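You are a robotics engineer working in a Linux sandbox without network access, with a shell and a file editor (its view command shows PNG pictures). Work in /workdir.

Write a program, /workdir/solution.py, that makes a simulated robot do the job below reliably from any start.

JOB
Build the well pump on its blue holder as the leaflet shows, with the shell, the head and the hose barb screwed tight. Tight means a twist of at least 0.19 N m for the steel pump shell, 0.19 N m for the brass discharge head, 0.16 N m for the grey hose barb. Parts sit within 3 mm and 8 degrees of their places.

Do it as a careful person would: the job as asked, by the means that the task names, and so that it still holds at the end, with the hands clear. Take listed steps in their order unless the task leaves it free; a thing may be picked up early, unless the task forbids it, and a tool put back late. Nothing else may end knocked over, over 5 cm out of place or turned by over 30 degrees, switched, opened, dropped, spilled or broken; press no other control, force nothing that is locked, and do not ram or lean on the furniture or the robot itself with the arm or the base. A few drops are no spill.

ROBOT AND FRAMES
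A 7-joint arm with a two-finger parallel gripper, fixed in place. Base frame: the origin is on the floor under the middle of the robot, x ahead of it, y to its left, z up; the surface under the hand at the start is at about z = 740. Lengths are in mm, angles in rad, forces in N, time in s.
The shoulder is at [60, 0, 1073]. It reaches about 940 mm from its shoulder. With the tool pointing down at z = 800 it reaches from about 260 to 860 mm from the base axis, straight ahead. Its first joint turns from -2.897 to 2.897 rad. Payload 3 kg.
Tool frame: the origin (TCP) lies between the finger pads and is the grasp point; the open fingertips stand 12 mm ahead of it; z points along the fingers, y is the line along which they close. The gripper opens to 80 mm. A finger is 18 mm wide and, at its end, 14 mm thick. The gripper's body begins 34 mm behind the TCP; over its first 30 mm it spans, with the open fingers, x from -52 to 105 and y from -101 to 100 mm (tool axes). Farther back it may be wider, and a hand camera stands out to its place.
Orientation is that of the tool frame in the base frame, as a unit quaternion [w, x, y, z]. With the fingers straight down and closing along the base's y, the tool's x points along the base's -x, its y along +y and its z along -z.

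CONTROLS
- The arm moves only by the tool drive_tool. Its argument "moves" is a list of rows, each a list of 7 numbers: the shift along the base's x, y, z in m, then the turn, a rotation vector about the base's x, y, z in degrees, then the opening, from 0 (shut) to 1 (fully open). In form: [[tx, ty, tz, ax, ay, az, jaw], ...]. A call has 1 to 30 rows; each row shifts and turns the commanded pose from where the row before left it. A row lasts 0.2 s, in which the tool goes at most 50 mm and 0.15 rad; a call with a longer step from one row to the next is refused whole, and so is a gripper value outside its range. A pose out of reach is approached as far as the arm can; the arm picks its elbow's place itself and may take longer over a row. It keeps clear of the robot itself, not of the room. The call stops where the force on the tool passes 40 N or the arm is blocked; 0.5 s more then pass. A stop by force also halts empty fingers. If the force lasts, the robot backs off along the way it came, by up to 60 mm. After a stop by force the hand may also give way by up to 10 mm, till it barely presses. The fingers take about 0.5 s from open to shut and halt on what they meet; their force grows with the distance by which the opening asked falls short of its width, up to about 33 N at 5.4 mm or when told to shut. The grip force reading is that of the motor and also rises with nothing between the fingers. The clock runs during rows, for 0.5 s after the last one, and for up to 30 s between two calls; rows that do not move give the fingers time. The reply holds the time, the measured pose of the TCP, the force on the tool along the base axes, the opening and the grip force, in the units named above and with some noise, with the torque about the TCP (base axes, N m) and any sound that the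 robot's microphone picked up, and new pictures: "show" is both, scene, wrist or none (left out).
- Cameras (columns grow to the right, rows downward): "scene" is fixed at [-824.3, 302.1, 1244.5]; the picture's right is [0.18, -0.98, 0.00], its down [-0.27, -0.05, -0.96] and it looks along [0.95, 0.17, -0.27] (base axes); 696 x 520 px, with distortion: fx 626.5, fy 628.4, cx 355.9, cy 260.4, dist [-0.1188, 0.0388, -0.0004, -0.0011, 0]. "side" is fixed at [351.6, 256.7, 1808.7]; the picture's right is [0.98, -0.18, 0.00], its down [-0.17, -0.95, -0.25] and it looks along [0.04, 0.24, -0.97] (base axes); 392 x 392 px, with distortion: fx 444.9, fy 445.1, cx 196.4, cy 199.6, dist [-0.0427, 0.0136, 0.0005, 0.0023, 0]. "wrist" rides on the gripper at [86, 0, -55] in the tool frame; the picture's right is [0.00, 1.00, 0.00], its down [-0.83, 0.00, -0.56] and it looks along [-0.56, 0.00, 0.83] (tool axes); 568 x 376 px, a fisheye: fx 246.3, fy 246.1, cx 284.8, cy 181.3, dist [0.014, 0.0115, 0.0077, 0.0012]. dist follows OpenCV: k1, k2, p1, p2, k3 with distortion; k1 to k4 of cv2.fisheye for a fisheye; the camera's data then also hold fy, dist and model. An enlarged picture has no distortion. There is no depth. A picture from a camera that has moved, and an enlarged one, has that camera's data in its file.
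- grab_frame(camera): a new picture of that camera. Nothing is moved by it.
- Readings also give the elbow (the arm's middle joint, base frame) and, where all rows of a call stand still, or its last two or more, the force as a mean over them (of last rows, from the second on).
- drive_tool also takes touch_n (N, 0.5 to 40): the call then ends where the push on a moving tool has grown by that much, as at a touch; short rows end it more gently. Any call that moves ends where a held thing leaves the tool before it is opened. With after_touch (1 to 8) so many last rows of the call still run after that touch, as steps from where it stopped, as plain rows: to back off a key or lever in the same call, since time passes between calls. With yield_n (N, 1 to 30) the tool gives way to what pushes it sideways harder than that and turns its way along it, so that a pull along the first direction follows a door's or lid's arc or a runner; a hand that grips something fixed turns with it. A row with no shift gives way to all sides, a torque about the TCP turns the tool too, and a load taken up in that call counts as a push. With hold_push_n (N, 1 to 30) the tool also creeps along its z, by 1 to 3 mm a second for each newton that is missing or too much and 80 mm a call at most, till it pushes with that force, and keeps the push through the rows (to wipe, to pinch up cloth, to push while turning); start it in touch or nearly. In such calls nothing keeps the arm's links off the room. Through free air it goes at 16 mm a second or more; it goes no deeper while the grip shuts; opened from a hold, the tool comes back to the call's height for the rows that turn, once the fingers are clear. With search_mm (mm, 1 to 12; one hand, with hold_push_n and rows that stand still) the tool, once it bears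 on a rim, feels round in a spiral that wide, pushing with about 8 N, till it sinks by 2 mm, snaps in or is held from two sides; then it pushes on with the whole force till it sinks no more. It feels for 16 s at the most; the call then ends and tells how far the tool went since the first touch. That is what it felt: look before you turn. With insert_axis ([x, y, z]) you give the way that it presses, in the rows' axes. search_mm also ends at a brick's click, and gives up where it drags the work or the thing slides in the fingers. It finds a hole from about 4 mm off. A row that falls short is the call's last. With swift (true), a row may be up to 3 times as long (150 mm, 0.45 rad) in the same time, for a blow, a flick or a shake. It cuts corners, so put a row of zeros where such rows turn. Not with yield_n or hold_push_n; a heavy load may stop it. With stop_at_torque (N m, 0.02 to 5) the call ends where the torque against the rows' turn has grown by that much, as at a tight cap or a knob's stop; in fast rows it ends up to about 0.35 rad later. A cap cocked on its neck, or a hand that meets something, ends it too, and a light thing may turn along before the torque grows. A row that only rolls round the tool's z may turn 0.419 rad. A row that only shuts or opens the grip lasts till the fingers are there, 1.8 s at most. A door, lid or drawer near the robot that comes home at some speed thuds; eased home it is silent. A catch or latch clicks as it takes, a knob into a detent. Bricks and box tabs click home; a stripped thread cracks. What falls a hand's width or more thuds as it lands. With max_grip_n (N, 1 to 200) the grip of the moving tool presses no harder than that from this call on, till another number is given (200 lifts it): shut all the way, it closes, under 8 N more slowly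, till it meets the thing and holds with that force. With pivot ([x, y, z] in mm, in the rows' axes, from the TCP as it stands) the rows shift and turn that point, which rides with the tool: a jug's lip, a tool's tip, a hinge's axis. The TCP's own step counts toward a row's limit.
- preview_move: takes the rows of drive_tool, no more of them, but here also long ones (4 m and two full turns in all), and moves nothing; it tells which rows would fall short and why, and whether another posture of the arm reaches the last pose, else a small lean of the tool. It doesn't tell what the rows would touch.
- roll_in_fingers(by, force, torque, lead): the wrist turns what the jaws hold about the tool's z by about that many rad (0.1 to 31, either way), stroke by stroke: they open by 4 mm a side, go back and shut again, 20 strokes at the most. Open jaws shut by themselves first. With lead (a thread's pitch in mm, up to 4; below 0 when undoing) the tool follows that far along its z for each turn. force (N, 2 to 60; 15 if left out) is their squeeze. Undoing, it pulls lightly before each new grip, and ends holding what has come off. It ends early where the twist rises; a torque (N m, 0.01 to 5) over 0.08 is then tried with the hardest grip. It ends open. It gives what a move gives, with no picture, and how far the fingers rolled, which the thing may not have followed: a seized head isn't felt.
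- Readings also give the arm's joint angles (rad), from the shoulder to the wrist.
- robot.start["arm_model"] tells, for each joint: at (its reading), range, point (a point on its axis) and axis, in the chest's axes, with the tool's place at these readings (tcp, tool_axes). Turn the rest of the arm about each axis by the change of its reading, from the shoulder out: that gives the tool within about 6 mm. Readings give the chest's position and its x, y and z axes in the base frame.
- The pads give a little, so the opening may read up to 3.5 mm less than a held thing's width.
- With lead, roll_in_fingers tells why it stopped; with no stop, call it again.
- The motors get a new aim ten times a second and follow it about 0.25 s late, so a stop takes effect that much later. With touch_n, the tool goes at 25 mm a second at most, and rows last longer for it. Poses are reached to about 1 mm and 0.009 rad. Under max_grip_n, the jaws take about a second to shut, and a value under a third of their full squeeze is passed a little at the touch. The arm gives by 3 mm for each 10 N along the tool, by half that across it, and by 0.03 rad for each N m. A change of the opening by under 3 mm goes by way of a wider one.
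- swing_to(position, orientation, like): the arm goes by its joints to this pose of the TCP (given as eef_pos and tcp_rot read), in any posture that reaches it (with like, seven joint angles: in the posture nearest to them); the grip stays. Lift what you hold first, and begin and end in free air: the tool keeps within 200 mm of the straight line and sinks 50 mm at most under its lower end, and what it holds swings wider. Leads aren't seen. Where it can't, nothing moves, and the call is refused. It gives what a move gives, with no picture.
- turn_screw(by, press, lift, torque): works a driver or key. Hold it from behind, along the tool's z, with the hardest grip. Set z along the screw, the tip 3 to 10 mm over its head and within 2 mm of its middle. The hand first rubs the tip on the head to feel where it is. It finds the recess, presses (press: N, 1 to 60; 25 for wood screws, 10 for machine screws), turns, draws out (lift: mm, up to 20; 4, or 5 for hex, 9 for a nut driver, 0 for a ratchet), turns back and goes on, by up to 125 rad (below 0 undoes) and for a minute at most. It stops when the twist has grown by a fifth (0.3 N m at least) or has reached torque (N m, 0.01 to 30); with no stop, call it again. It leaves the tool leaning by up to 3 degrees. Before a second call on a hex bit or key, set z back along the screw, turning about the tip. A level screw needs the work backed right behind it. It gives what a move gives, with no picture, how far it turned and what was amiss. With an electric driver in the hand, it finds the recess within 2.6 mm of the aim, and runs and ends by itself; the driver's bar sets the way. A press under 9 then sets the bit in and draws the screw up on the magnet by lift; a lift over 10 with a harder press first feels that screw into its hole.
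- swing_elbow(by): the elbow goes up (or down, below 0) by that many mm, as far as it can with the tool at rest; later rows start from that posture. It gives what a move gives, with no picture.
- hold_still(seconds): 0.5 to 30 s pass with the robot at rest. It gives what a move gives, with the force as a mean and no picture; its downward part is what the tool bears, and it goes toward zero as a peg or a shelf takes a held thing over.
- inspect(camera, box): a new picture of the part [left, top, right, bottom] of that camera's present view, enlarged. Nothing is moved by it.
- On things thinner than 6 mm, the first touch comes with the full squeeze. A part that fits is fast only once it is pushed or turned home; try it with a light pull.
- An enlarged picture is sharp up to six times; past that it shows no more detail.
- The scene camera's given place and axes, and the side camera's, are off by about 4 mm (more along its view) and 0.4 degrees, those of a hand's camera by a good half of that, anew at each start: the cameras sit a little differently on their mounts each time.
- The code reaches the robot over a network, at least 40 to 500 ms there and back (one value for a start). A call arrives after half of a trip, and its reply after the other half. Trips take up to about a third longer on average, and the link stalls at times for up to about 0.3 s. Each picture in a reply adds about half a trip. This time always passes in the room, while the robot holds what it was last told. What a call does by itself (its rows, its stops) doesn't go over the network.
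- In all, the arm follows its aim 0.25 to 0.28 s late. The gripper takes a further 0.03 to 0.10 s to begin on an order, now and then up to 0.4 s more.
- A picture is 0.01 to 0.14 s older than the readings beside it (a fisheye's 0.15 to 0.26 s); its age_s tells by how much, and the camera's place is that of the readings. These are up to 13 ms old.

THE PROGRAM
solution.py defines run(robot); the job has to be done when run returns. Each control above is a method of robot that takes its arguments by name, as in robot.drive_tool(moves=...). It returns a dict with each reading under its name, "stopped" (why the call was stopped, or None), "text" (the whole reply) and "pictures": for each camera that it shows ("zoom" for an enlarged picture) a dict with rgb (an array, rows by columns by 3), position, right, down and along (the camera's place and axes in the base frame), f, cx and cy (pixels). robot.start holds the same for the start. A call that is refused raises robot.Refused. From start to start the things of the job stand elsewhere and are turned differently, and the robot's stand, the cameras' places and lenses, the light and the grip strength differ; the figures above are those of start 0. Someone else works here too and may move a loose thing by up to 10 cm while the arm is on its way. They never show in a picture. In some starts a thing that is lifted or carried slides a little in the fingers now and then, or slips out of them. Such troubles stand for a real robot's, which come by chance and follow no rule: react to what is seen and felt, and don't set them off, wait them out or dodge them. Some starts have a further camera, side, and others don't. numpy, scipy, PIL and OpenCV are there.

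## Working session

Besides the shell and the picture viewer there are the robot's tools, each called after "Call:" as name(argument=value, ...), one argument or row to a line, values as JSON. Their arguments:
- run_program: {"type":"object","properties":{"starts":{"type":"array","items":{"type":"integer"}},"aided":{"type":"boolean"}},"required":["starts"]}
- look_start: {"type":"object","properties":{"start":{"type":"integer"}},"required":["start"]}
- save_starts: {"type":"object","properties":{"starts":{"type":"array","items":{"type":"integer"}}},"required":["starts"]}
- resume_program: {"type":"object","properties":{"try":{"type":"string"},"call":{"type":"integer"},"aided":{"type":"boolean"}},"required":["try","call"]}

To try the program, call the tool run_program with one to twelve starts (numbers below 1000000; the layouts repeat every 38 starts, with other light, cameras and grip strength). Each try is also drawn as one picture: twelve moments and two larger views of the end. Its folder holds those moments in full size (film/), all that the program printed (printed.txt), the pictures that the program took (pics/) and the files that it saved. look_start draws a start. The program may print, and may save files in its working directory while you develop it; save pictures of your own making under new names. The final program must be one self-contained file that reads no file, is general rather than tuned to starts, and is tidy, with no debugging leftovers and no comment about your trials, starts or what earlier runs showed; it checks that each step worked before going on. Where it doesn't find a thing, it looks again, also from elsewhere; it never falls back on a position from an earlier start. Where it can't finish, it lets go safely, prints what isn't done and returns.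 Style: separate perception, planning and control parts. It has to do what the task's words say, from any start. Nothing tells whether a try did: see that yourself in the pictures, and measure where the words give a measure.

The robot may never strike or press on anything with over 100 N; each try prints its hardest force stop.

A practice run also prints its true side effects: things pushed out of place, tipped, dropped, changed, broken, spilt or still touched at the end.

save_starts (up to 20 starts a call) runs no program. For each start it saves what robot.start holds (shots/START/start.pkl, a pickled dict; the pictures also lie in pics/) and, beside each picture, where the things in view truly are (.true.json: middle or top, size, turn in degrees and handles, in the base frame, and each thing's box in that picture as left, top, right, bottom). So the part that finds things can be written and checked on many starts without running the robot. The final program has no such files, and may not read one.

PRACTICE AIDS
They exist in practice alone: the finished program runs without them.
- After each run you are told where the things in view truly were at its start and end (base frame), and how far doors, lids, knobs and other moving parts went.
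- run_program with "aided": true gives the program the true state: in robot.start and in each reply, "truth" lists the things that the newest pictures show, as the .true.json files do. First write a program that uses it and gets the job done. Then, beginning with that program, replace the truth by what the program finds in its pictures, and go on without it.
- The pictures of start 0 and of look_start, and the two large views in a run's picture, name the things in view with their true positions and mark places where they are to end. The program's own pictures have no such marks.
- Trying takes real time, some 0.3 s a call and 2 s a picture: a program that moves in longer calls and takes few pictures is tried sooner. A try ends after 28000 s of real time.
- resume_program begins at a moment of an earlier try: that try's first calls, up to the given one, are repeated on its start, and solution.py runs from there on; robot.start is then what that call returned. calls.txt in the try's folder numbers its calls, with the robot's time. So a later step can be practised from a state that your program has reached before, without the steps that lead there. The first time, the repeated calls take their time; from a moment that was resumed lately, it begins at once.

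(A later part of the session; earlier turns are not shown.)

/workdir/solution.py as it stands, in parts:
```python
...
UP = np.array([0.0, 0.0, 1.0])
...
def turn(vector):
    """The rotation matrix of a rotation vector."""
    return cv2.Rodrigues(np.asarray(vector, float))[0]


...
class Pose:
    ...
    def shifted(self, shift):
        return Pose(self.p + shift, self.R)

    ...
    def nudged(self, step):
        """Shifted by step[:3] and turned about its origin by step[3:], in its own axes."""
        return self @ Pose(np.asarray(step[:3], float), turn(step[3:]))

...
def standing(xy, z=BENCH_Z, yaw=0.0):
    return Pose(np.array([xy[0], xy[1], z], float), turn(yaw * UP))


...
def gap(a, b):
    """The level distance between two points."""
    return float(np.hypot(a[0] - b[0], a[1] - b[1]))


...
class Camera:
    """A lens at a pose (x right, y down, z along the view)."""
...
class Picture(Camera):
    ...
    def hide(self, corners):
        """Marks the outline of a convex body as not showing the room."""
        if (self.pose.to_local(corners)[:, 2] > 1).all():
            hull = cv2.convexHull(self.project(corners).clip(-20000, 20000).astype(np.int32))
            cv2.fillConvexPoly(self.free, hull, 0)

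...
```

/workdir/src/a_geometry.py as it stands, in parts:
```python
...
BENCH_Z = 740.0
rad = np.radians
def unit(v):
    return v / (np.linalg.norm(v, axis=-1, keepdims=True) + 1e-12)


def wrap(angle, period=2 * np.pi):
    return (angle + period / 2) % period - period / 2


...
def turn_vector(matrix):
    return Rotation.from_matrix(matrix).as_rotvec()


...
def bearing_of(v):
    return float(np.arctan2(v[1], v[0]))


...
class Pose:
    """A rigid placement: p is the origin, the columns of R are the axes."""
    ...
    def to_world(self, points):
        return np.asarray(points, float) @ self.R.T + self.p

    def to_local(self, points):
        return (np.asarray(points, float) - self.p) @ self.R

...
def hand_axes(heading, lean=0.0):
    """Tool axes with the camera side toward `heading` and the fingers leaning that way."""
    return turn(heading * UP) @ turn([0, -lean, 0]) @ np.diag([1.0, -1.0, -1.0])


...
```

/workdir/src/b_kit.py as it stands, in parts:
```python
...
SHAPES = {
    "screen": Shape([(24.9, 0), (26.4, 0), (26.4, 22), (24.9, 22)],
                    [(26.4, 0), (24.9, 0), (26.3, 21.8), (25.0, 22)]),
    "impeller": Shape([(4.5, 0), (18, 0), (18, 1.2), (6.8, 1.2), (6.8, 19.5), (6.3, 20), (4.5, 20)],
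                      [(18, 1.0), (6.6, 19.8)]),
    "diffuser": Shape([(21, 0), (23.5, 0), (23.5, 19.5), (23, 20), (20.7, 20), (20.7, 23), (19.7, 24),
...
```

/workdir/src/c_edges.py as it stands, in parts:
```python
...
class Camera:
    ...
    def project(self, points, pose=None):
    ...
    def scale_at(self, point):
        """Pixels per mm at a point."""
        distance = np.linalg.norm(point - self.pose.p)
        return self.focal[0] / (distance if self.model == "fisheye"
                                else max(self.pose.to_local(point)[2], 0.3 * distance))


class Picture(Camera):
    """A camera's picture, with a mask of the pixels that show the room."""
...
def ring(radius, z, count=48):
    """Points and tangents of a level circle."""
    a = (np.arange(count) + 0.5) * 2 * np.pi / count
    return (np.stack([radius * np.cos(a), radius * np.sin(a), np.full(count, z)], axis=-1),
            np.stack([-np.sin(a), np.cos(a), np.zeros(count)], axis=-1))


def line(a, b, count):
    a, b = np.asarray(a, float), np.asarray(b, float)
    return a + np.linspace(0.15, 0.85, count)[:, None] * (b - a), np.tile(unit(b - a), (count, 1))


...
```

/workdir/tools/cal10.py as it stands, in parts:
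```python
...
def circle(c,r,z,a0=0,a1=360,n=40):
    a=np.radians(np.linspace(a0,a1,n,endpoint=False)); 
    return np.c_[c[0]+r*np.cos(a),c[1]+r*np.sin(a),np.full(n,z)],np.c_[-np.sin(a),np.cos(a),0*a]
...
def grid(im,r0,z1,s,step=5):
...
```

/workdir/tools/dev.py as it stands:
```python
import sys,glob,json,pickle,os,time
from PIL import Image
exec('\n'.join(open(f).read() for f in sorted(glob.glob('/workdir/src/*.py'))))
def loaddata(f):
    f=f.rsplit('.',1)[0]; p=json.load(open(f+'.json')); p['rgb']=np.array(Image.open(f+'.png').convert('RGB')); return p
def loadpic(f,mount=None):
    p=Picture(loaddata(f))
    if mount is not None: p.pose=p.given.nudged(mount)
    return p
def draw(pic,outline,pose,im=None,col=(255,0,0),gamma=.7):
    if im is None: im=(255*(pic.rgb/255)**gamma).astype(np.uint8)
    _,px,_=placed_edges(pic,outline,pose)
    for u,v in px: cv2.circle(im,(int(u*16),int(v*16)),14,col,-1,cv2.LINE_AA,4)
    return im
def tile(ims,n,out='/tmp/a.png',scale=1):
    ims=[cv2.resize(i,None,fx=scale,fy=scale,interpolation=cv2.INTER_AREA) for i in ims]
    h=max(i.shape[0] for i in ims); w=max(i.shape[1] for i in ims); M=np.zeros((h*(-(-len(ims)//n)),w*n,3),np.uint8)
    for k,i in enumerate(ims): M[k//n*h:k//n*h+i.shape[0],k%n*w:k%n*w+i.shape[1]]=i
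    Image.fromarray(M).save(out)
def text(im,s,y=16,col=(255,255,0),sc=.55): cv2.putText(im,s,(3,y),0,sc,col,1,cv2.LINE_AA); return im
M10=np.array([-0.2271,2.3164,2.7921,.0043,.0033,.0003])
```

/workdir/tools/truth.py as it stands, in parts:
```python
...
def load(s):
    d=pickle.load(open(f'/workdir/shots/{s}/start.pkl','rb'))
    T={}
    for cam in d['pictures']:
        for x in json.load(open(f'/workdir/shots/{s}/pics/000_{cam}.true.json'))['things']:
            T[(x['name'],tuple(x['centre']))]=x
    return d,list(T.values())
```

View /tmp/a.png

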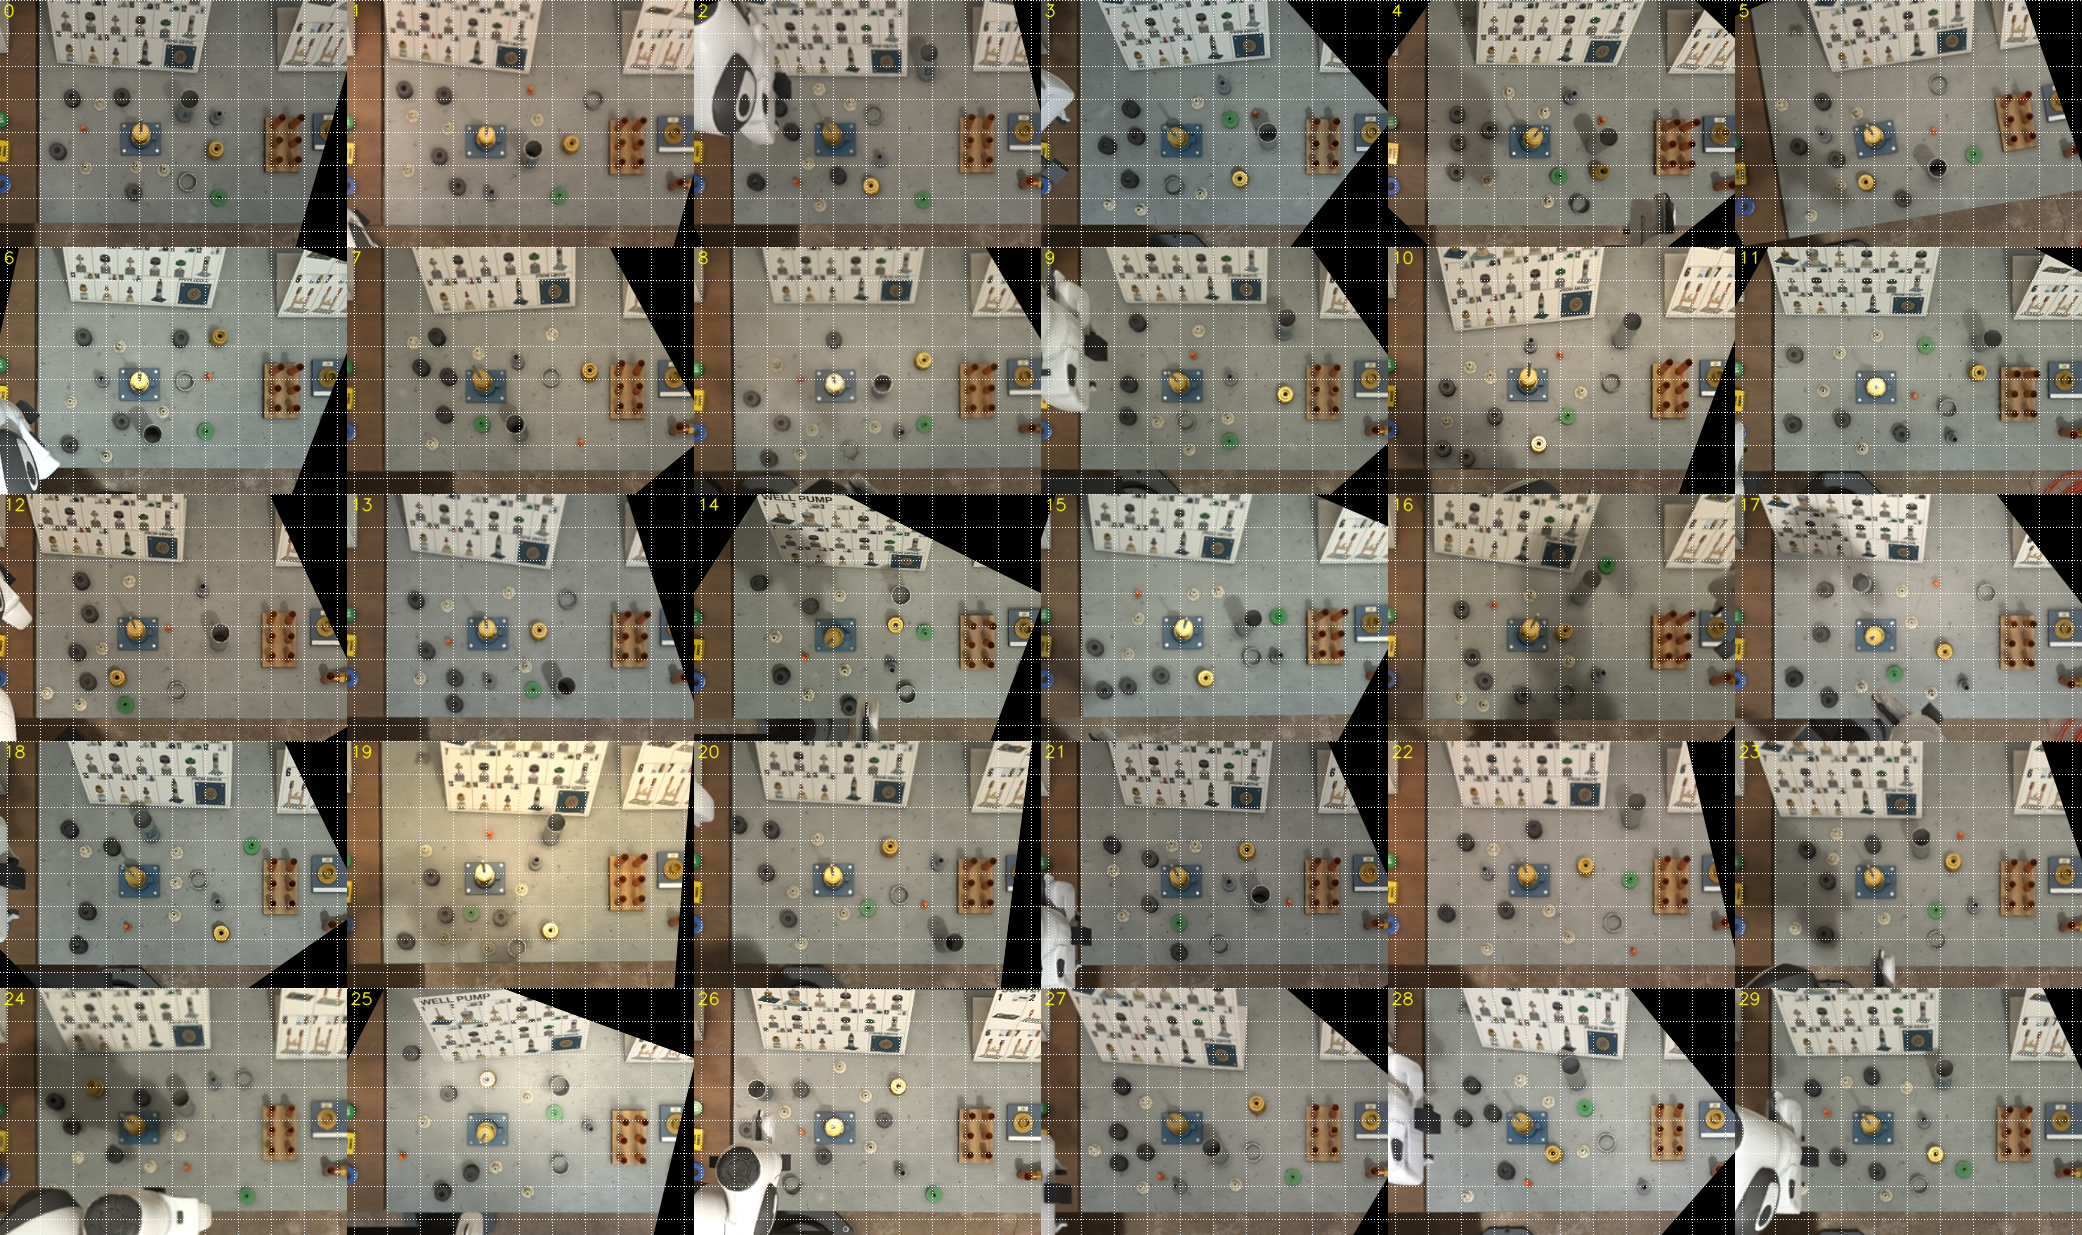

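```bash
cd /workdir && cat > src/f_reach.py <<'E'


# =============================================================================
# Planning: the arm's reach and the room it needs
# =============================================================================

def lattice(xs, ys, zs, radius):
    """Balls (x, y, z, radius) on a grid."""
    return np.array([[x, y, z, radius] for x in xs for y in ys for z in zs], float)


def string(a, b, count, radius):
    """Balls (x, y, z, radius) along a line."""
    return np.c_[np.linspace(a, b, count), np.full(count, float(radius))]


def swollen(balls, margin):
    return np.concatenate(balls) + [0, 0, 0, margin]


# The hand in the tool frame, and the links from the shoulder with all joints at zero.
PALM_ROW = np.linspace(-92, 92, 13)
HAND_BALLS = swollen([
    lattice((-9, 9), PALM_ROW, (-44.5,), 10), lattice((-12, 12), PALM_ROW, (-62,), 10),
    lattice((-16, 16), PALM_ROW, (-80, -92), 10), lattice((-34, -44), (-8, 8), (-54, -64, -74), 8),
    *(lattice((x,), (-6, 6), (z,), 7) for x, z in ((85, -65), (95, -58), (102, -68), (91, -75))),
    string((30, 0, -95), (82, 0, -73), 6, 7), string((0, 0, -138), (0, 0, -200), 3, 47),
    lattice((-10, 10), (-50, -68), (-130,), 22), string((0, 50, -115), (0, 92, -115), 4, 13)], 5)
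FINGER_BALLS = swollen([lattice((-6, 0, 6), (3, 11), (9, 2, -5), 3),
                        lattice((-5, 5), (13, 22), (-13, -21, -29), 5)], 1.5)
LINK_BALLS = {
    2: swollen([string((0, 0, 150), (0, 0, 256), 3, 62), lattice((82, 82), (-50, 0, 50), (316,), 58)], 12),
    3: swollen([string((60, 0, 340), (0, 0, 420), 3, 62)], 12),
    4: swollen([string((0, 0, 440), (0, 0, 490), 2, 60), string((0, 45, 520), (0, 50, 530), 2, 50),
                string((0, 80, 560), (0, 92, 650), 4, 34), lattice((0,), (45, 75), (700,), 53)], 12),
    5: swollen([lattice((0, -44), (0,), (700,), 53), lattice((-88,), (0,), (670, 715), 52)], 12),
}
ROBOT_POSTS = np.array([[-160.0, 175.0, 40.0, 2000.0]])     # the camera mast: x, y, radius, top
TRUNK_RADIUS, TRUNK_TOP = 115.0, 1200.0


def hand_balls(opening, held=None):
    """The hand as balls in the tool frame; held is a Part whose pose is in that frame."""
    fingers = FINGER_BALLS + [0, opening / 2, 0, 0]
    balls = [HAND_BALLS, fingers, fingers * [1, -1, 1, 1]]
    if held is not None:
        shape = SHAPES[held.kind]
        points = np.concatenate([ring(shape.radius - 5, z, 12)[0]
                                 for z in np.linspace(5, shape.height - 5, int(shape.height / 15) + 2)])
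        balls.append(np.c_[held.pose.to_world(points), np.full(len(points), 9.0)])
    return np.concatenate(balls)


def stacked(poses):
    return np.array([pose.p for pose in poses]), np.array([pose.R for pose in poses])


class Obstacles:
    """The bench with upright posts (x, y, radius, top) and boxes (pose, half size) on it."""

    def __init__(self, posts, boxes):
        self.posts = np.concatenate([np.reshape(posts, (-1, 4)), ROBOT_POSTS])
        self.boxes = boxes

    def clearance(self, places, axes, balls):
        """For each placement of a body of balls, its least distance from the obstacles."""
        centres = places[:, None] + balls[:, :3] @ axes.transpose(0, 2, 1)
        points, radii = centres.reshape(-1, 3), np.tile(balls[:, 3], len(places))
        distance = points[:, 2] - BENCH_Z + np.where(radii < 12, 1.0, 0.0)
        for x, y, radius, top in self.posts:
            near = np.flatnonzero(points[:, 2] - radii < top + 40)
            out = np.hypot(points[near, 0] - x, points[near, 1] - y) - radius
            over = points[near, 2] - top
            span = np.where((out > 0) & (over > 0), np.hypot(out, over), np.maximum(out, over))
            distance[near] = np.minimum(distance[near], span)
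        for pose, half in self.boxes:
            out = np.abs(pose.to_local(points)) - half
            distance = np.minimum(distance, np.linalg.norm(out.clip(0), axis=1) + out.max(axis=1).clip(None, 0))
        return (distance - radii).reshape(len(places), -1).min(axis=1).clip(None, 40)


class Chain:
    """The arm's kinematics. Joint angles come in batches, one posture to a row."""

    def __init__(self, start):
        model = start["arm_model"]
        self.low, self.high = np.array(model["range"], float).T
        self.points = np.array(model["point"], float) + start["chest position"]
        self.axes = unit(np.array(model["axis"], float))
        self.tcp = Pose(np.array(model["tcp"], float) + start["chest position"],
                        Rotation.from_matrix(np.array(model["tool_axes"], float).T).as_matrix())
        straight = -np.array([model["at"]], float)
        places, axes = self.links(straight)
        self.tcp = self.tool_pose(straight[0])
        self.points = places[0] + np.einsum("jab,jb->ja", axes[0], self.points)
        self.axes = np.einsum("jab,jb->ja", axes[0], self.axes)
        self.shoulder = self.points[0]

    def links(self, q):
        """How each link is shifted and turned from where it is with all joints at zero."""
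        turns = Rotation.from_rotvec((q[..., None] * self.axes).reshape(-1, 3)).as_matrix().reshape(-1, 7, 3, 3)
        places, axes = [np.zeros((len(q), 3))], [np.eye(3)]
        for joint, point in enumerate(self.points):
            places.append(places[-1] + (axes[-1] @ (point - turns[:, joint] @ point)[..., None])[..., 0])
            axes.append(axes[-1] @ turns[:, joint])
        return np.stack(places[1:], axis=1), np.stack(axes[1:], axis=1)

    def tool(self, q, links=None):
        places, axes = links or self.links(q)
        return places[:, 6] + axes[:, 6] @ self.tcp.p, axes[:, 6] @ self.tcp.R

    def tool_pose(self, q):
        place, axes = self.tool(q[None])
        return Pose(place[0], axes[0])

    def follow(self, q, goal_places, goal_axes, rounds=4, liked=None):
        """Postures that reach the goals from q by the least joint motion, and which of them do."""
        for count in range(rounds + 1):
            places, axes = links = self.links(q)
            place, turned = self.tool(q, links)
            error = np.c_[(goal_places - place) / 400, turn_vector(goal_axes @ turned.transpose(0, 2, 1))]
            if count == rounds:
                return q, np.linalg.norm(error, axis=1) < 0.003
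            spins = np.einsum("njab,jb->nja", axes, self.axes)
            levers = place[:, None] - places - np.einsum("njab,jb->nja", axes, self.points)
            rates = np.concatenate([np.cross(spins, levers) / 400, spins], axis=2)
            drift = 0 * q if liked is None or count > rounds - 5 else 0.15 * (liked - q) * [0, 0, 1, 0, 0.2, 0, 0]
            wanted = error - np.einsum("njk,nj->nk", rates, drift)
            gram = rates.transpose(0, 2, 1) @ rates + 2e-4 * np.eye(6)
            step = drift + (rates @ np.linalg.solve(gram, wanted[..., None]))[..., 0]
            step /= np.maximum(1, np.abs(step).max(axis=1, keepdims=True) / 0.5)
            q = (q + step).clip(self.low, self.high)

    def postures(self, goals):
        """A spread of postures that reach the goals, with the index of each one's goal."""
        seeds, index = [], []
        for number, goal in enumerate(goals):
            out = bearing_of(goal.p - self.shoulder)
            for swing, twist in ((0, 0), (0.9, -0.7), (-0.9, 0.7), (0, 1.5), (0, -1.5), (0, 2.7), (0, -2.7)):
                seeds.append([out - 0.6 * swing, 0.7, swing, 1.6, twist, 0.8, 0])
                index.append(number)
        q, index = np.array(seeds), np.array(index)
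        places, axes = (v[index] for v in stacked(goals))
        left = self.tool(q)[1].transpose(0, 2, 1) @ axes
        roll = np.arctan2(left[:, 1, 0] - left[:, 0, 1], left[:, 0, 0] + left[:, 1, 1])
        middle = (self.low[6] + self.high[6]) / 2
        q[:, 6] = middle + wrap(roll - middle)
        q, reached = self.follow(q, places, axes, 22, liked=q)
        return q[reached], index[reached]

    def slack(self, q):
        """How far each posture is from a joint's limit or a stretched elbow."""
        return np.minimum(np.minimum(q - self.low, self.high - q).min(axis=1), q[:, 3] - 0.5)

    def clearance(self, q, obstacles, balls=None):
        """The least distance from the obstacles of the links, and of the hand if its balls are given."""
        places, axes = links = self.links(q)
        least = np.min([obstacles.clearance(places[:, link], axes[:, link], own + [*self.shoulder, 0])
                        for link, own in LINK_BALLS.items()], axis=0)
        if balls is not None:
            trunk = Obstacles([*obstacles.posts, [*self.shoulder[:2], TRUNK_RADIUS, TRUNK_TOP]], obstacles.boxes)
            least = np.minimum(least, trunk.clearance(*self.tool(q, links), balls))
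        return least
E
cat > /tmp/t1.py <<'E'
exec(open('/workdir/tools/dev.py').read())
np.set_printoptions(precision=2,suppress=True,linewidth=200)
d=pickle.load(open('/workdir/shots/21/start.pkl','rb')); c=Chain(d); q=np.array([d['joint angles']])
print(c.tool(q),d['eef_pos'])
t=time.time(); G=[Pose(np.array([560,540,757.]),hand_axes(h,rad(43))) for h in np.arange(24)*np.pi/12]
Q,i=c.postures(G); print(time.time()-t,len(Q))
for k in sorted(set(i)): print(k*15,len(Q[i==k]),Q[i==k][c.slack(Q[i==k]).argmax()])
ims=[]
for s in (21,27,0,10):
    d=pickle.load(open(f'/workdir/shots/{s}/start.pkl','rb')); c=Chain(d); q=np.array([d['joint angles']]); p=Picture(d['pictures']['scene']); im=p.rgb.copy()
    pl,ax=c.links(q); B=[(pl[0,l]+(b[:,:3]+c.shoulder)@ax[0,l].T,b[:,3]-12) for l,b in LINK_BALLS.items()]
    hb=hand_balls(80); B.append((c.tool_pose(q[0]).to_world(hb[:,:3]),hb[:,3]-4))
    B.append((string((-160,175,740),(-160,175,1400),10,0)[:,:3],np.full(10,30)))
    for P,R in B:
        for x,r in zip(P,R):
            u,v=p.project(x); cv2.circle(im,(int(u),int(v)),int(max(1,r*p.scale_at(x))),(255,0,0),1)
    ims.append(im)
tile(ims,2)
E
python3 /tmp/t1.py
```

```text
(array([[ 207.52,  428.8 , 1103.79]]), array([[[-1., -0., -0.],
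        [-0.,  1., -0.],
        [ 0., -0., -1.]]])) [207.2, 429.4, 1104.6]
0.029345273971557617 82
0 6 [ 0.84  0.95  0.04  1.53 -1.41  0.58 -1.07]
15 6 [ 0.81  0.94  0.    1.56 -1.64  0.37 -1.08]
30 7 [ 0.76  0.96 -0.01  1.5  -1.92  0.17 -1.04]
45 7 [ 0.6   1.02  0.15  1.4  -2.26  0.03 -1.05]
60 6 [ 0.91  0.97 -0.01  1.47  2.03  0.12  1.02]
75 7 [ 0.88  0.94 -0.03  1.55  1.73  0.32  1.08]
90 3 [ 0.81  0.94 -0.03  1.55  1.47  0.52  1.08]
105 4 [ 0.78  0.98 -0.06  1.48  1.27  0.73  1.05]
120 4 [ 0.76  1.04 -0.09  1.34  1.09  0.95  1.  ]
135 5 [ 0.74  1.15 -0.11  1.13  0.94  1.18  0.95]
150 5 [0.58 1.34 0.17 0.78 0.53 1.39 0.98]
300 4 [ 1.13  1.54 -0.51  0.47 -0.14  1.53 -1.05]
315 6 [ 0.92  1.19  0.12  1.04 -0.9   1.26 -0.93]
330 6 [ 0.9   1.07  0.09  1.29 -1.05  1.02 -0.99]
345 6 [ 0.87  0.99  0.07  1.44 -1.22  0.8  -1.04]
```

View /tmp/a.png

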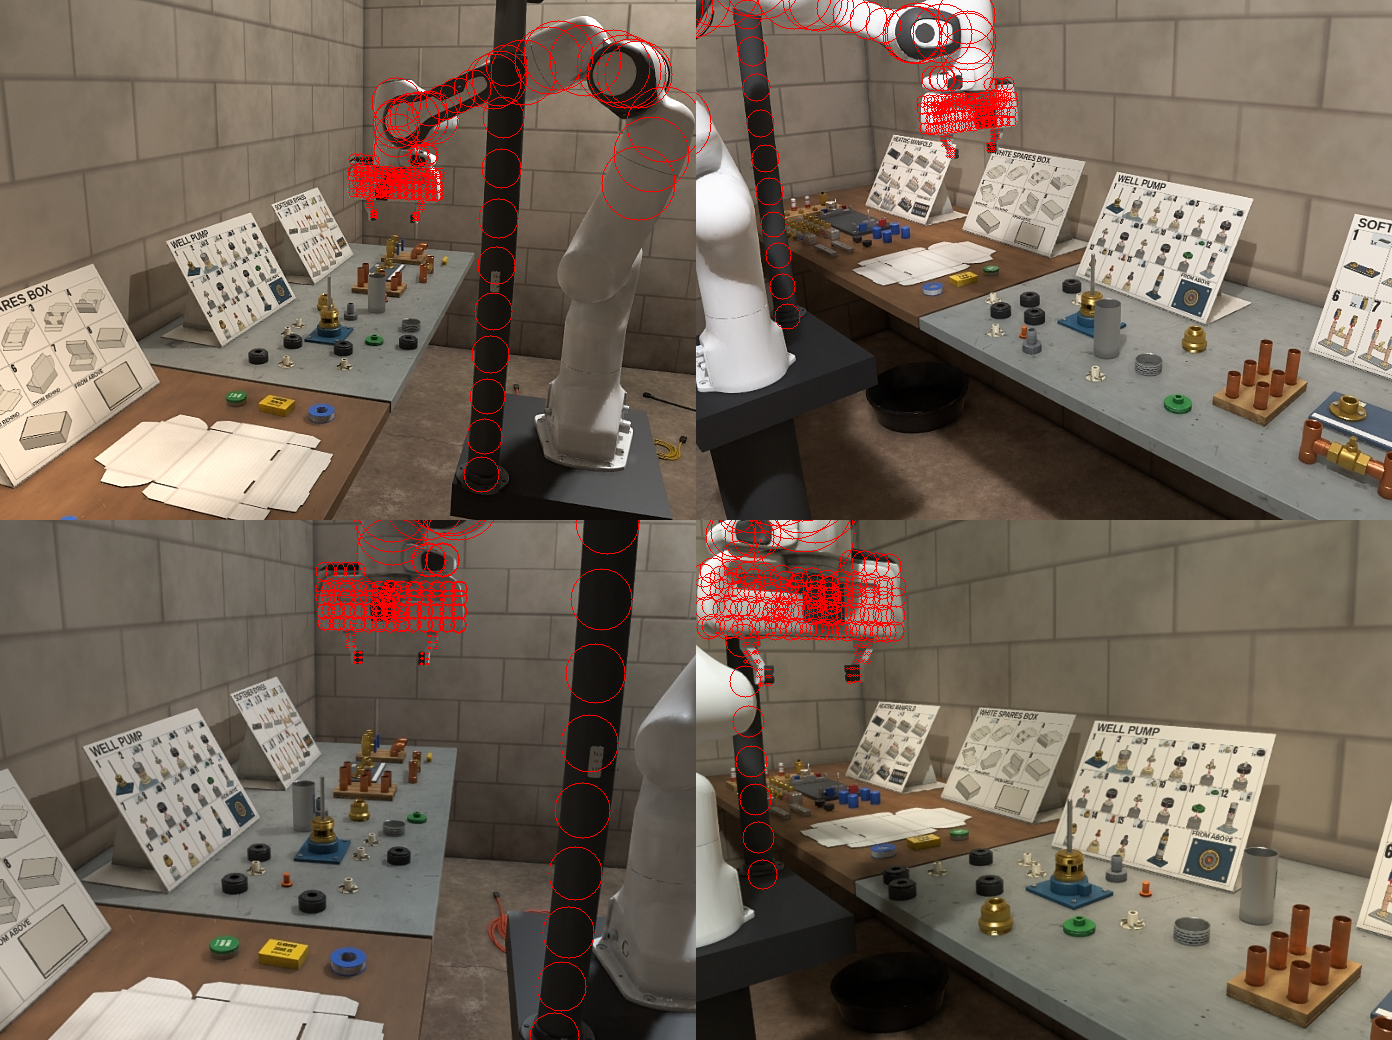

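```bash
cd /workdir && cat >> src/f_reach.py <<'E'


@dataclass
class Visit:
    """A way to bring the tool straight down to a pose: its postures there and above it."""
    choice: int
    pose: Pose
    above: Pose
    posture: np.ndarray
    posture_above: np.ndarray
    cost: float


def plan_visit(chain, obstacles, goals, costs, balls, rise, now, hand_obstacles=None):
    """The best of the goals to come down to from `rise` above it, or None if there is no room."""
    heights = np.linspace(0, rise, int(np.ceil(rise / 15)) + 1)
    places, axes = stacked(goals)
    room = np.full(len(goals), 40.0)
    for height in heights:
        left = np.flatnonzero(room > 0)
        if not len(left):
            return None
        room[left] = np.minimum(room[left], (hand_obstacles or obstacles).clearance(
            places[left] + height * UP, axes[left], balls))
    left = np.flatnonzero(room > 0)
    if not len(left):
        return None
    low, index = chain.postures([goals[number] for number in left])
    if not len(low):
        return None
    index = left[index]
    q, slack, arm_room = low, np.full(len(low), 0.5), np.full(len(low), 40.0)
    for height in np.linspace(0, rise, int(np.ceil(rise / 30)) + 1):
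        q, reached = chain.follow(q, places[index] + height * UP, axes[index])
        slack = np.minimum(slack, np.where(reached, chain.slack(q), -1))
        arm_room = np.minimum(arm_room, chain.clearance(q, obstacles))
    cost = (np.asarray(costs, float)[index] + 0.25 * np.linalg.norm(q - now, axis=1) + 0.5 * np.abs(low[:, 2])
            + 3 * np.exp(-slack.clip(0) / 0.15) + 2 * np.exp(-room[index] / 4) + 2 * np.exp(-arm_room.clip(0) / 12))
    cost[(slack < 0.05) | (arm_room < 0)] = np.inf
    best = cost.argmin()
    if np.isinf(cost[best]):
        return None
    goal = goals[index[best]]
    return Visit(int(index[best]), goal, goal.shifted(rise * UP), low[best], q[best], float(cost[best]))


def raised_postures(chain, q, obstacles, balls):
    """The postures, by height, through which the tool can rise straight up from q."""
    start = chain.tool_pose(q)
    least = min(0.0, chain.clearance(q[None], obstacles, balls)[0]) - 1
    found, q = {0: q}, q[None]
    for height in range(30, 331, 30):
        q, reached = chain.follow(q, start.p[None] + height * UP, start.R[None])
        if not reached[0] or chain.slack(q)[0] < 0.02 or chain.clearance(q, obstacles, balls)[0] < least:
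            break
        found[height] = q[0]
    return found


def swing_stops(chain, obstacles, balls, corners):
    """The postures at which to break a swing through the corner postures; None if it lacks room."""
    stops = []
    for a, b in zip(corners, corners[1:]):
        path = np.linspace(a, b, 25)
        margin = 10 * np.sin(np.linspace(0, np.pi, 25)) * min(1, np.abs(b - a).max() / 0.4)
        if (chain.clearance(path, obstacles, balls) < margin - 1).any():
            return None
        places = chain.tool(path)[0]
        bow = np.linalg.norm(places - np.linspace(places[0], places[-1], 25), axis=1).max()
        sag = min(places[0, 2], places[-1, 2]) - places[:, 2].min()
        stops += list(np.linspace(a, b, 2 + int(np.sqrt(max(bow / 130, sag / 30))))[1:])
    return stops


def plan_route(chain, obstacles, balls, now, goal):
    """How far to rise first, and the postures to swing through to end at or above the goal."""
    starts, ends = (raised_postures(chain, q, obstacles, balls) for q in (now, goal))
    pairs = sorted(((a, b) for a in starts for b in ends if a % 60 == b % 60 == 0), key=sum)
    for a, b in pairs + [(max(starts), max(ends))]:
        stops = swing_stops(chain, obstacles, balls, [starts[a], ends[b]])
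        if stops is not None:
            return a, stops
    a, b = starts[max(starts)], ends[max(ends)]
    for draw_back in (0.3, 0.6, 0.9):
        stops = swing_stops(chain, obstacles, balls, [a, (a + b) / 2 - [0, draw_back, 0, 0, 0, 0, 0], b])
        if stops is not None:
            return max(starts), stops
    return None
E
cat > src/h_arm.py <<'E'


# =============================================================================
# Control
# =============================================================================

FULL_OPENING = 80.0
CAMERA_IN_TOOL = Pose(np.array([86.0, 0.0, -55.0]), turn([0, -np.arctan2(0.5627, 0.8267), 0]) @ turn(np.pi / 2 * UP))


class Setback(Exception):
    """A step did not work this time."""


def pose_of(reading):
    w, x, y, z = reading["tcp_rot"]
    return Pose(np.array(reading["eef_pos"], float), Rotation.from_quat([x, y, z, w]).as_matrix())


class Arm:
    """Moves the tool. `aim` is the pose from which the next rows count."""

    def __init__(self, robot):
        self.robot = robot
        self.reading = robot.start
        self.aim = self.pose
        self.jaw = min(self.opening, FULL_OPENING)

    @property
    def pose(self):
        return pose_of(self.reading)

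    @property
    def opening(self):
        return self.reading["opening"]

    @property
    def joints(self):
        return np.array(self.reading["joint angles"], float)

    def call(self, control, **arguments):
        """Runs one of the robot's controls and counts on from where the tool then is."""
        try:
            self.reading = getattr(self.robot, control)(**arguments)
        except self.robot.Refused as refusal:
            raise Setback(f"the robot refused {control}: {refusal}") from refusal
        self.aim = self.pose
        return self.reading

    def drive(self, goal, step=45.0, pause=0, **options):
        """Goes straight to the goal and tells whether it got there."""
        shift, swing = goal.p - self.aim.p, turn_vector(goal.R @ self.aim.R.T)
        count = int(np.ceil(max(np.linalg.norm(shift) / step, np.linalg.norm(swing) / 0.12, 1)))
        jaw = min(self.jaw / FULL_OPENING, 1.0)
        rows = [[*(shift / count / 1000).tolist(), *np.degrees(swing / count).tolist(), jaw]] * count
        rows += [[0.0] * 6 + [jaw]] * pause
        for first in range(0, len(rows), 30):
            if self.call("drive_tool", moves=rows[first:first + 30], show="none", **options)["stopped"]:
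                return False
        if np.linalg.norm(self.pose.p - goal.p) > 8 or np.linalg.norm(turn_vector(self.pose.R @ goal.R.T)) > 0.05:
            return False
        if not {"hold_push_n", "yield_n"} & set(options):
            self.aim = goal
        return True

    def move(self, goal, **options):
        if not self.drive(goal, **options):
            raise Setback("the hand was stopped on its way")

    def rise(self, height, **options):
        self.move(self.aim.shifted(height * UP), **options)

    def swing(self, goal, posture):
        x, y, z, w = Rotation.from_matrix(goal.R).as_quat().tolist()
        reply = self.call("swing_to", position=goal.p.tolist(), orientation=[w, x, y, z], like=posture.tolist())
        if reply["stopped"] or np.linalg.norm(self.pose.p - goal.p) > 10:
            raise Setback("the arm was stopped in a swing")
        self.aim = goal

    def settle(self, goal, tip=np.zeros(3), within=0.35, tries=6):
        """Corrects the aim until the tool, and most exactly its point `tip`, reads as at the goal."""
        self.move(goal)
        for _ in range(tries):
            off, twist = goal.to_world(tip) - self.pose.to_world(tip), turn_vector(goal.R @ self.pose.R.T)
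            askew = np.linalg.norm(twist) > 0.008
            if np.hypot(*off[:2]) < within and abs(off[2]) < 0.8 and not askew:
                break
            axes = turn(0.6 * askew * twist) @ self.aim.R
            self.move(Pose(self.aim.to_world(tip) + 0.65 * off - axes @ tip, axes))
        self.aim = goal

    def set_jaws(self, opening, **options):
        self.jaw = min(opening, FULL_OPENING)
        self.drive(self.aim, pause=1, **options)


class Eye:
    """The hand camera, with the error of its mount once that is measured."""

    def __init__(self, arm):
        self.arm = arm
        self.lens = Camera(arm.robot.start["pictures"].get("wrist")
                           or arm.robot.grab_frame(camera="wrist")["pictures"]["wrist"])
        self.mount = np.zeros(6)

    def look(self, point, radius):
        """An enlarged picture of the ball round a point."""
        view = self.arm.pose @ CAMERA_IN_TOOL
        half = max(20.0, 1.1 * self.lens.focal[0] * np.arctan2(radius, np.linalg.norm(point - view.p)))
        middle = self.lens.project(point, view).clip(20, self.lens.size - 20)
        box = np.r_[(middle - half).clip(0), np.minimum(middle + half, self.lens.size)].astype(int)
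        picture = Picture(self.arm.robot.inspect(camera="wrist", box=box.tolist())["pictures"]["zoom"])
        picture.pose = picture.given.nudged(self.mount)
        for corners in hand_blocks(self.arm.opening):
            picture.hide(self.arm.pose.to_world(corners))
        return picture


def hand_blocks(opening):
    """The corners of the blocks that cover the hand as its camera sees it, in the tool frame."""
    w = opening / 2
    blocks = [((-9.5, 9.5), (w - 0.3, w + 15), (-8, 12.5)), ((-11, 11), (w + 5, w + 28), (-36, -6)),
              ((-22, 22), (0, 104), (-60, -33))]
    return [lattice(xs, side * np.array(ys), zs, 0)[:, :3] for xs, ys, zs in blocks for side in (-1, 1)]
E
cat > exp/lib2.py <<'E'

# ---------------- experiment helpers ----------------
np.set_printoptions(precision=2, suppress=True, linewidth=200)
def say(a, goal=None, tag=''):
    l = a.reading
    e = '' if goal is None else f"err{np.round(a.pose.p-goal.p,1)}{np.round(np.degrees(turn_vector(a.pose.R@goal.R.T)),1)}"
    print(f"{tag} t{l['t']} p{l['eef_pos']} {e} F{l['ft_force']} T{l['torque']} op{l['opening']} ff{l['finger_force']} q{np.round(l['joint angles'],2).tolist()} {(l['stopped'] or '')[:70]}")
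def txt(a): print('   |', ' | '.join(l for l in a.reading['text'].split('\n') if not l.startswith(('chest', 'joint', 'elbow', 't:', 'eef', 'tcp_rot', 'ft_force', 'torque:', 'opening', 'finger_force'))))
def sz(a, P, half=35):
    if not hasattr(a,'scene'): a.scene=Camera(a.robot.start.get('pictures',{}).get('scene') or a.robot.grab_frame(camera='scene')['pictures']['scene'])
    uv = a.scene.project(np.array(P, float)); a.robot.inspect(camera='scene', box=[int(x) for x in np.r_[uv - half, uv + half]])
def view_pose(point, heading, lean, distance, off=0.0):
    R = hand_axes(heading, lean); c = Pose(np.zeros(3), R) @ CAMERA_IN_TOOL
    return Pose(np.array(point, float) - (c.R @ [0, np.sin(off), np.cos(off)]) * distance - c.p, R)
START10 = dict(screen=[(564, 541)], impeller=[(475, 516), (142, 591), (72, 427), (203, 561)], diffuser=[(217, 442), (134, 318), (62, 346), (75, 527)],
               bearing=[(434, 443)], poppet=[(411, 627)], shell=[(595, 672)], head=[(347, 356)], barb=[(323, 652)])
H10=standing((315.56, 539.42))
def obs10(skip=None, top=908, r=6):
    posts=[[*xy,SHAPES[k].radius,740+SHAPES[k].height] for k,v in START10.items() for xy in v if skip is None or gap(xy,skip)>10]
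    posts+=[[*H10.p[:2],33,778],[*H10.p[:2],27,815],[*H10.p[:2],r,top]]
    boxes=[(H10,np.array([60,48,12.])),(H10.shifted([425,-12,0]),np.array([55,90,90.])),(Pose(np.array([294,814,873.]),turn(rad(6)*UP)@turn([rad(54),0,0])),np.array([215,168,6.]))]
    return Obstacles(posts,boxes)
def travel(a,c,O,balls,v):
    r=plan_route(c,O,balls,a.joints,v.posture_above)
    if r is None: raise Setback('no route')
    if r[0]: a.rise(r[0])
    for q in r[1]:
        t=a.reading['t']; d=np.abs(q-a.joints).max(); g=c.tool_pose(q); a.swing(g,q); print('   swing',round(d,2),'dt',round(a.reading['t']-t,1),'dq',np.abs(a.joints-q).max().round(2),np.round(a.pose.p-g.p,1),end=';')
    a.move(v.above)
E
cat src/*.py exp/lib2.py - > solution.py <<'E'
def run(robot):
    a = Arm(robot); e=Eye(a); c=Chain(robot.start); O=obs10(); B=hand_balls(80)
    for kind in ['holder','screen','impeller','bearing','head','diffuser','barb','poppet','shell']:
        xy = H10.p if kind=='holder' else START10[kind][0]
        sh = SHAPES[kind]; p = np.array([xy[0], xy[1], 740 + sh.height/2]); out = bearing_of(p - [60, 0, 0])
        for hd, lean in [(180,0),(110,0),(60,30),(300,30),(250,0),(180,-15)]:
            D={'holder':330,'shell':280}.get(kind,180)
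            goals=[view_pose(p, out + rad(hd+dh), rad(lean), D+dd, rad(10)) for dd in (0,40,80) for dh in (0,-15,15,-30,30)]
            v=plan_visit(c,O,goals,np.arange(15)*.3,B,0,a.joints)
            if v is None: print('none',kind,hd); continue
            travel(a,c,O,B,v); a.drive(a.aim,pause=1)
            e.look(p, 105 if kind=='holder' else np.hypot(sh.radius, sh.height/2)+4)
            print(); say(a,v.pose,f'{kind} {hd} {lean}')
    a.rise(100)
E
python3 -c "
exec(open('/workdir/tools/dev.py').read()); print(CAMERA_IN_TOOL.R.T)"
```

```text
[[ 5.06191511e-17  1.00000000e+00  3.44543321e-17]
 [-8.26673472e-01  6.12323400e-17 -5.62681944e-01]
 [-5.62681944e-01  0.00000000e+00  8.26673472e-01]]
```

Call:
run_program(
  starts=[10],
)

```text
start 10: the program ran to its end; ended at 262 s after 223 calls; force stops 0; side effects: none; picture: runs/009_start10/film.png
truly, at the start (base frame, mm): intake screen middle [564.0, 541.0, 751.0], turned -106.0 degrees; cream impeller middle [142.0, 591.0, 750.0], turned 176.0 degrees; black diffuser middle [62.0, 346.0, 752.0], turned 171.0 degrees; cream impeller middle [475.0, 516.0, 750.0], turned 20.0 degrees; black diffuser middle [134.0, 318.0, 752.0], turned 179.0 degrees; cream impeller middle [72.0, 427.0, 750.0], turned -60.0 degrees; black diffuser middle [75.0, 527.0, 752.0], turned 45.0 degrees; cream impeller middle [203.0, 561.0, 750.0], turned 72.0 degrees; black diffuser middle [217.0, 442.0, 752.0], turned -87.0 degrees; green top bearing middle [434.0, 443.0, 750.0], turned -3.0 degrees; orange check poppet middle [411.0, 627.0, 752.0], turned 16.0 degrees; steel pump shell middle [595.0, 672.0, 794.0], turned 157.0 degrees; brass discharge head middle [347.0, 356.0, 762.0], turned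 -176.0 degrees; grey hose barb middle [323.0, 652.0, 762.0], turned -142.0 degrees
truly, at the end (base frame, mm): intake screen middle [564.0, 541.0, 751.0], turned -106.0 degrees; cream impeller middle [142.0, 591.0, 750.0], turned 176.0 degrees; black diffuser middle [62.0, 346.0, 752.0], turned 171.0 degrees; cream impeller middle [475.0, 516.0, 750.0], turned 20.0 degrees; black diffuser middle [134.0, 318.0, 752.0], turned 179.0 degrees; cream impeller middle [72.0, 427.0, 750.0], turned -60.0 degrees; black diffuser middle [75.0, 527.0, 752.0], turned 45.0 degrees; cream impeller middle [203.0, 561.0, 750.0], turned 72.0 degrees; black diffuser middle [217.0, 442.0, 752.0], turned -87.0 degrees; green top bearing middle [434.0, 443.0, 750.0], turned -3.0 degrees; orange check poppet middle [411.0, 627.0, 752.0], turned 16.0 degrees; steel pump shell middle [595.0, 672.0, 794.0], turned 157.0 degrees; brass discharge head middle [347.0, 356.0, 762.0], turned -176.0 degrees; grey hose barb middle [323.0, 652.0, 762.0], turned -142.0 degrees; long copper riser middle [708.0, 574.0, 782.0], turned 0.0 degrees; short copper riser middle [708.0, 518.0, 772.0], turned 0.0 degrees
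68, -0.01, 0.75, 0.0] 
   swing 1.27 dt 2.5 dq 0.01 [ 0.1 -0.4  0.1];
poppet 110 0 t209.1 p[371.1, 632.4, 825.7] err[-0.8 -1.  -0.3][-0.1  0.1 -0.2] F[0.4, -0.6, 0.5] T[0.0, 0.0, 0.01] op80.2 ff0.0 q[1.11, 0.79, 0.0, 1.54, 0.0, 0.82, 1.28] 
   swing 0.74 dt 2.0 dq 0.04 [ 0.8 -0.5  0.1];
poppet 60 30 t213.6 p[413.0, 623.1, 835.0] err[ 0.6 -1.6 -0.8][-0.   0.1  0.2] F[0.8, -0.2, -0.1] T[0.02, -0.01, -0.01] op80.2 ff0.0 q[1.11, 0.76, -0.13, 1.63, 0.92, 0.72, 1.35] 
   swing 2.93 dt 5.0 dq 0.0 [0.1 0.2 0.4];
poppet 300 30 t221.1 p[407.9, 626.9, 835.4] err[-0.4 -0.1 -0.4][0.  0.1 0.1] F[-0.8, 0.5, -0.3] T[-0.01, 0.0, -0.01] op80.2 ff0.1 q[1.0, 0.76, 0.14, 1.63, -0.93, 0.72, -1.35] 
   swing 0.93 dt 2.2 dq 0.03 [-0.   0.1 -0.1];
poppet 250 0 t225.1 p[436.9, 597.0, 825.8] err[ 0.1 -0.  -0.2][0.  0.  0.1] F[-0.2, 0.4, 0.1] T[0.01, 0.01, -0.02] op80.2 ff0.0 q[0.98, 0.79, 0.03, 1.54, -0.03, 0.81, -1.26] 
   swing 1.25 dt 2.5 dq 0.01 [ 0.4 -0.3  0.1];
poppet 180 -15 t230.7 p[382.8, 576.9, 813.4] err[-0.2 -0.   0.2][-0.  -0.2  0.1] F[-0.1, -0.9, 0.4] T[-0.01, 0.0, 0.01] op80.2 ff0.0 q[1.07, 0.64, -0.01, 1.96, 0.0, 0.28, 0.0] 
   swing 0.84 dt 2.2 dq 0.01 [ 0.2 -0.4  0.2];
shell 180 0 t234.6 p[526.8, 586.4, 939.8] err[-0.1 -0.   0.2][ 0.2 -0.2  0.1] F[0.1, 0.2, 0.0] T[0.01, -0.02, -0.02] op80.2 ff0.0 q[0.9, 0.77, -0.0, 1.26, 0.0, 1.11, -0.0] 
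   swing 0.79 dt 2.1 dq 0.0 [0.3 0.1 0.5];
shell 110 0 t238.4 p[488.3, 650.1, 940.0] err[ 0.5 -0.1  0.4][-0.1 -0.1  0. ] F[0.1, 0.6, 0.0] T[0.0, -0.01, 0.02] op80.2 ff0.1 q[0.99, 0.92, 0.0, 1.0, -0.0, 1.23, 0.79] 
   swing 4.35 dt 6.8 dq 0.04 [ 0.4 -0.3  0.3];
shell 60 30 t246.9 p[598.1, 693.6, 974.9] err[-0.1 -0.1  0.1][ 0.1  0.1 -0.2] F[-0.7, -0.1, 0.0] T[-0.01, 0.01, 0.01] op80.2 ff0.1 q[0.53, 1.24, 0.87, 0.75, -0.61, 0.9, -3.57] 
   swing 0.56 dt 1.8 dq 0.01 [-0.   0.2  0.2];   swing 0.56 dt 1.7 dq 0.04 [-0.2  0.3 -0.7];
shell 300 30 t252.1 p[615.6, 680.1, 975.0] err[0.2 0.1 0.2][-0.   0.2 -0.1] F[0.2, 0.2, 0.5] T[0.0, -0.01, 0.01] op80.2 ff0.0 q[0.94, 1.09, -0.04, 0.75, -0.3, 0.87, -2.44] 
   swing 1.65 dt 3.2 dq 0.01 [-0.1  0.2  0.3];
shell 250 0 t257.1 p[597.7, 562.8, 939.8] err[-0.1  0.1  0.2][-0.   0.2 -0. ] F[1.1, -0.2, 0.0] T[0.01, 0.01, 0.03] op80.2 ff0.1 q[0.81, 0.92, 0.0, 1.0, 0.0, 1.23, -0.79] 
   swing 0.79 dt 2.1 dq 0.02 [ 0.2 -0.1  0.6];
shell 180 -15 t261.0 p[506.1, 559.8, 906.7] err[ 0.4 -0.1  0.4][-0.3 -0.2  0.1] F[0.7, -1.0, 0.7] T[0.01, -0.02, 0.0] op80.2 ff0.0 q[0.92, 0.59, -0.02, 1.75, 0.01, 0.55, -0.01]
```

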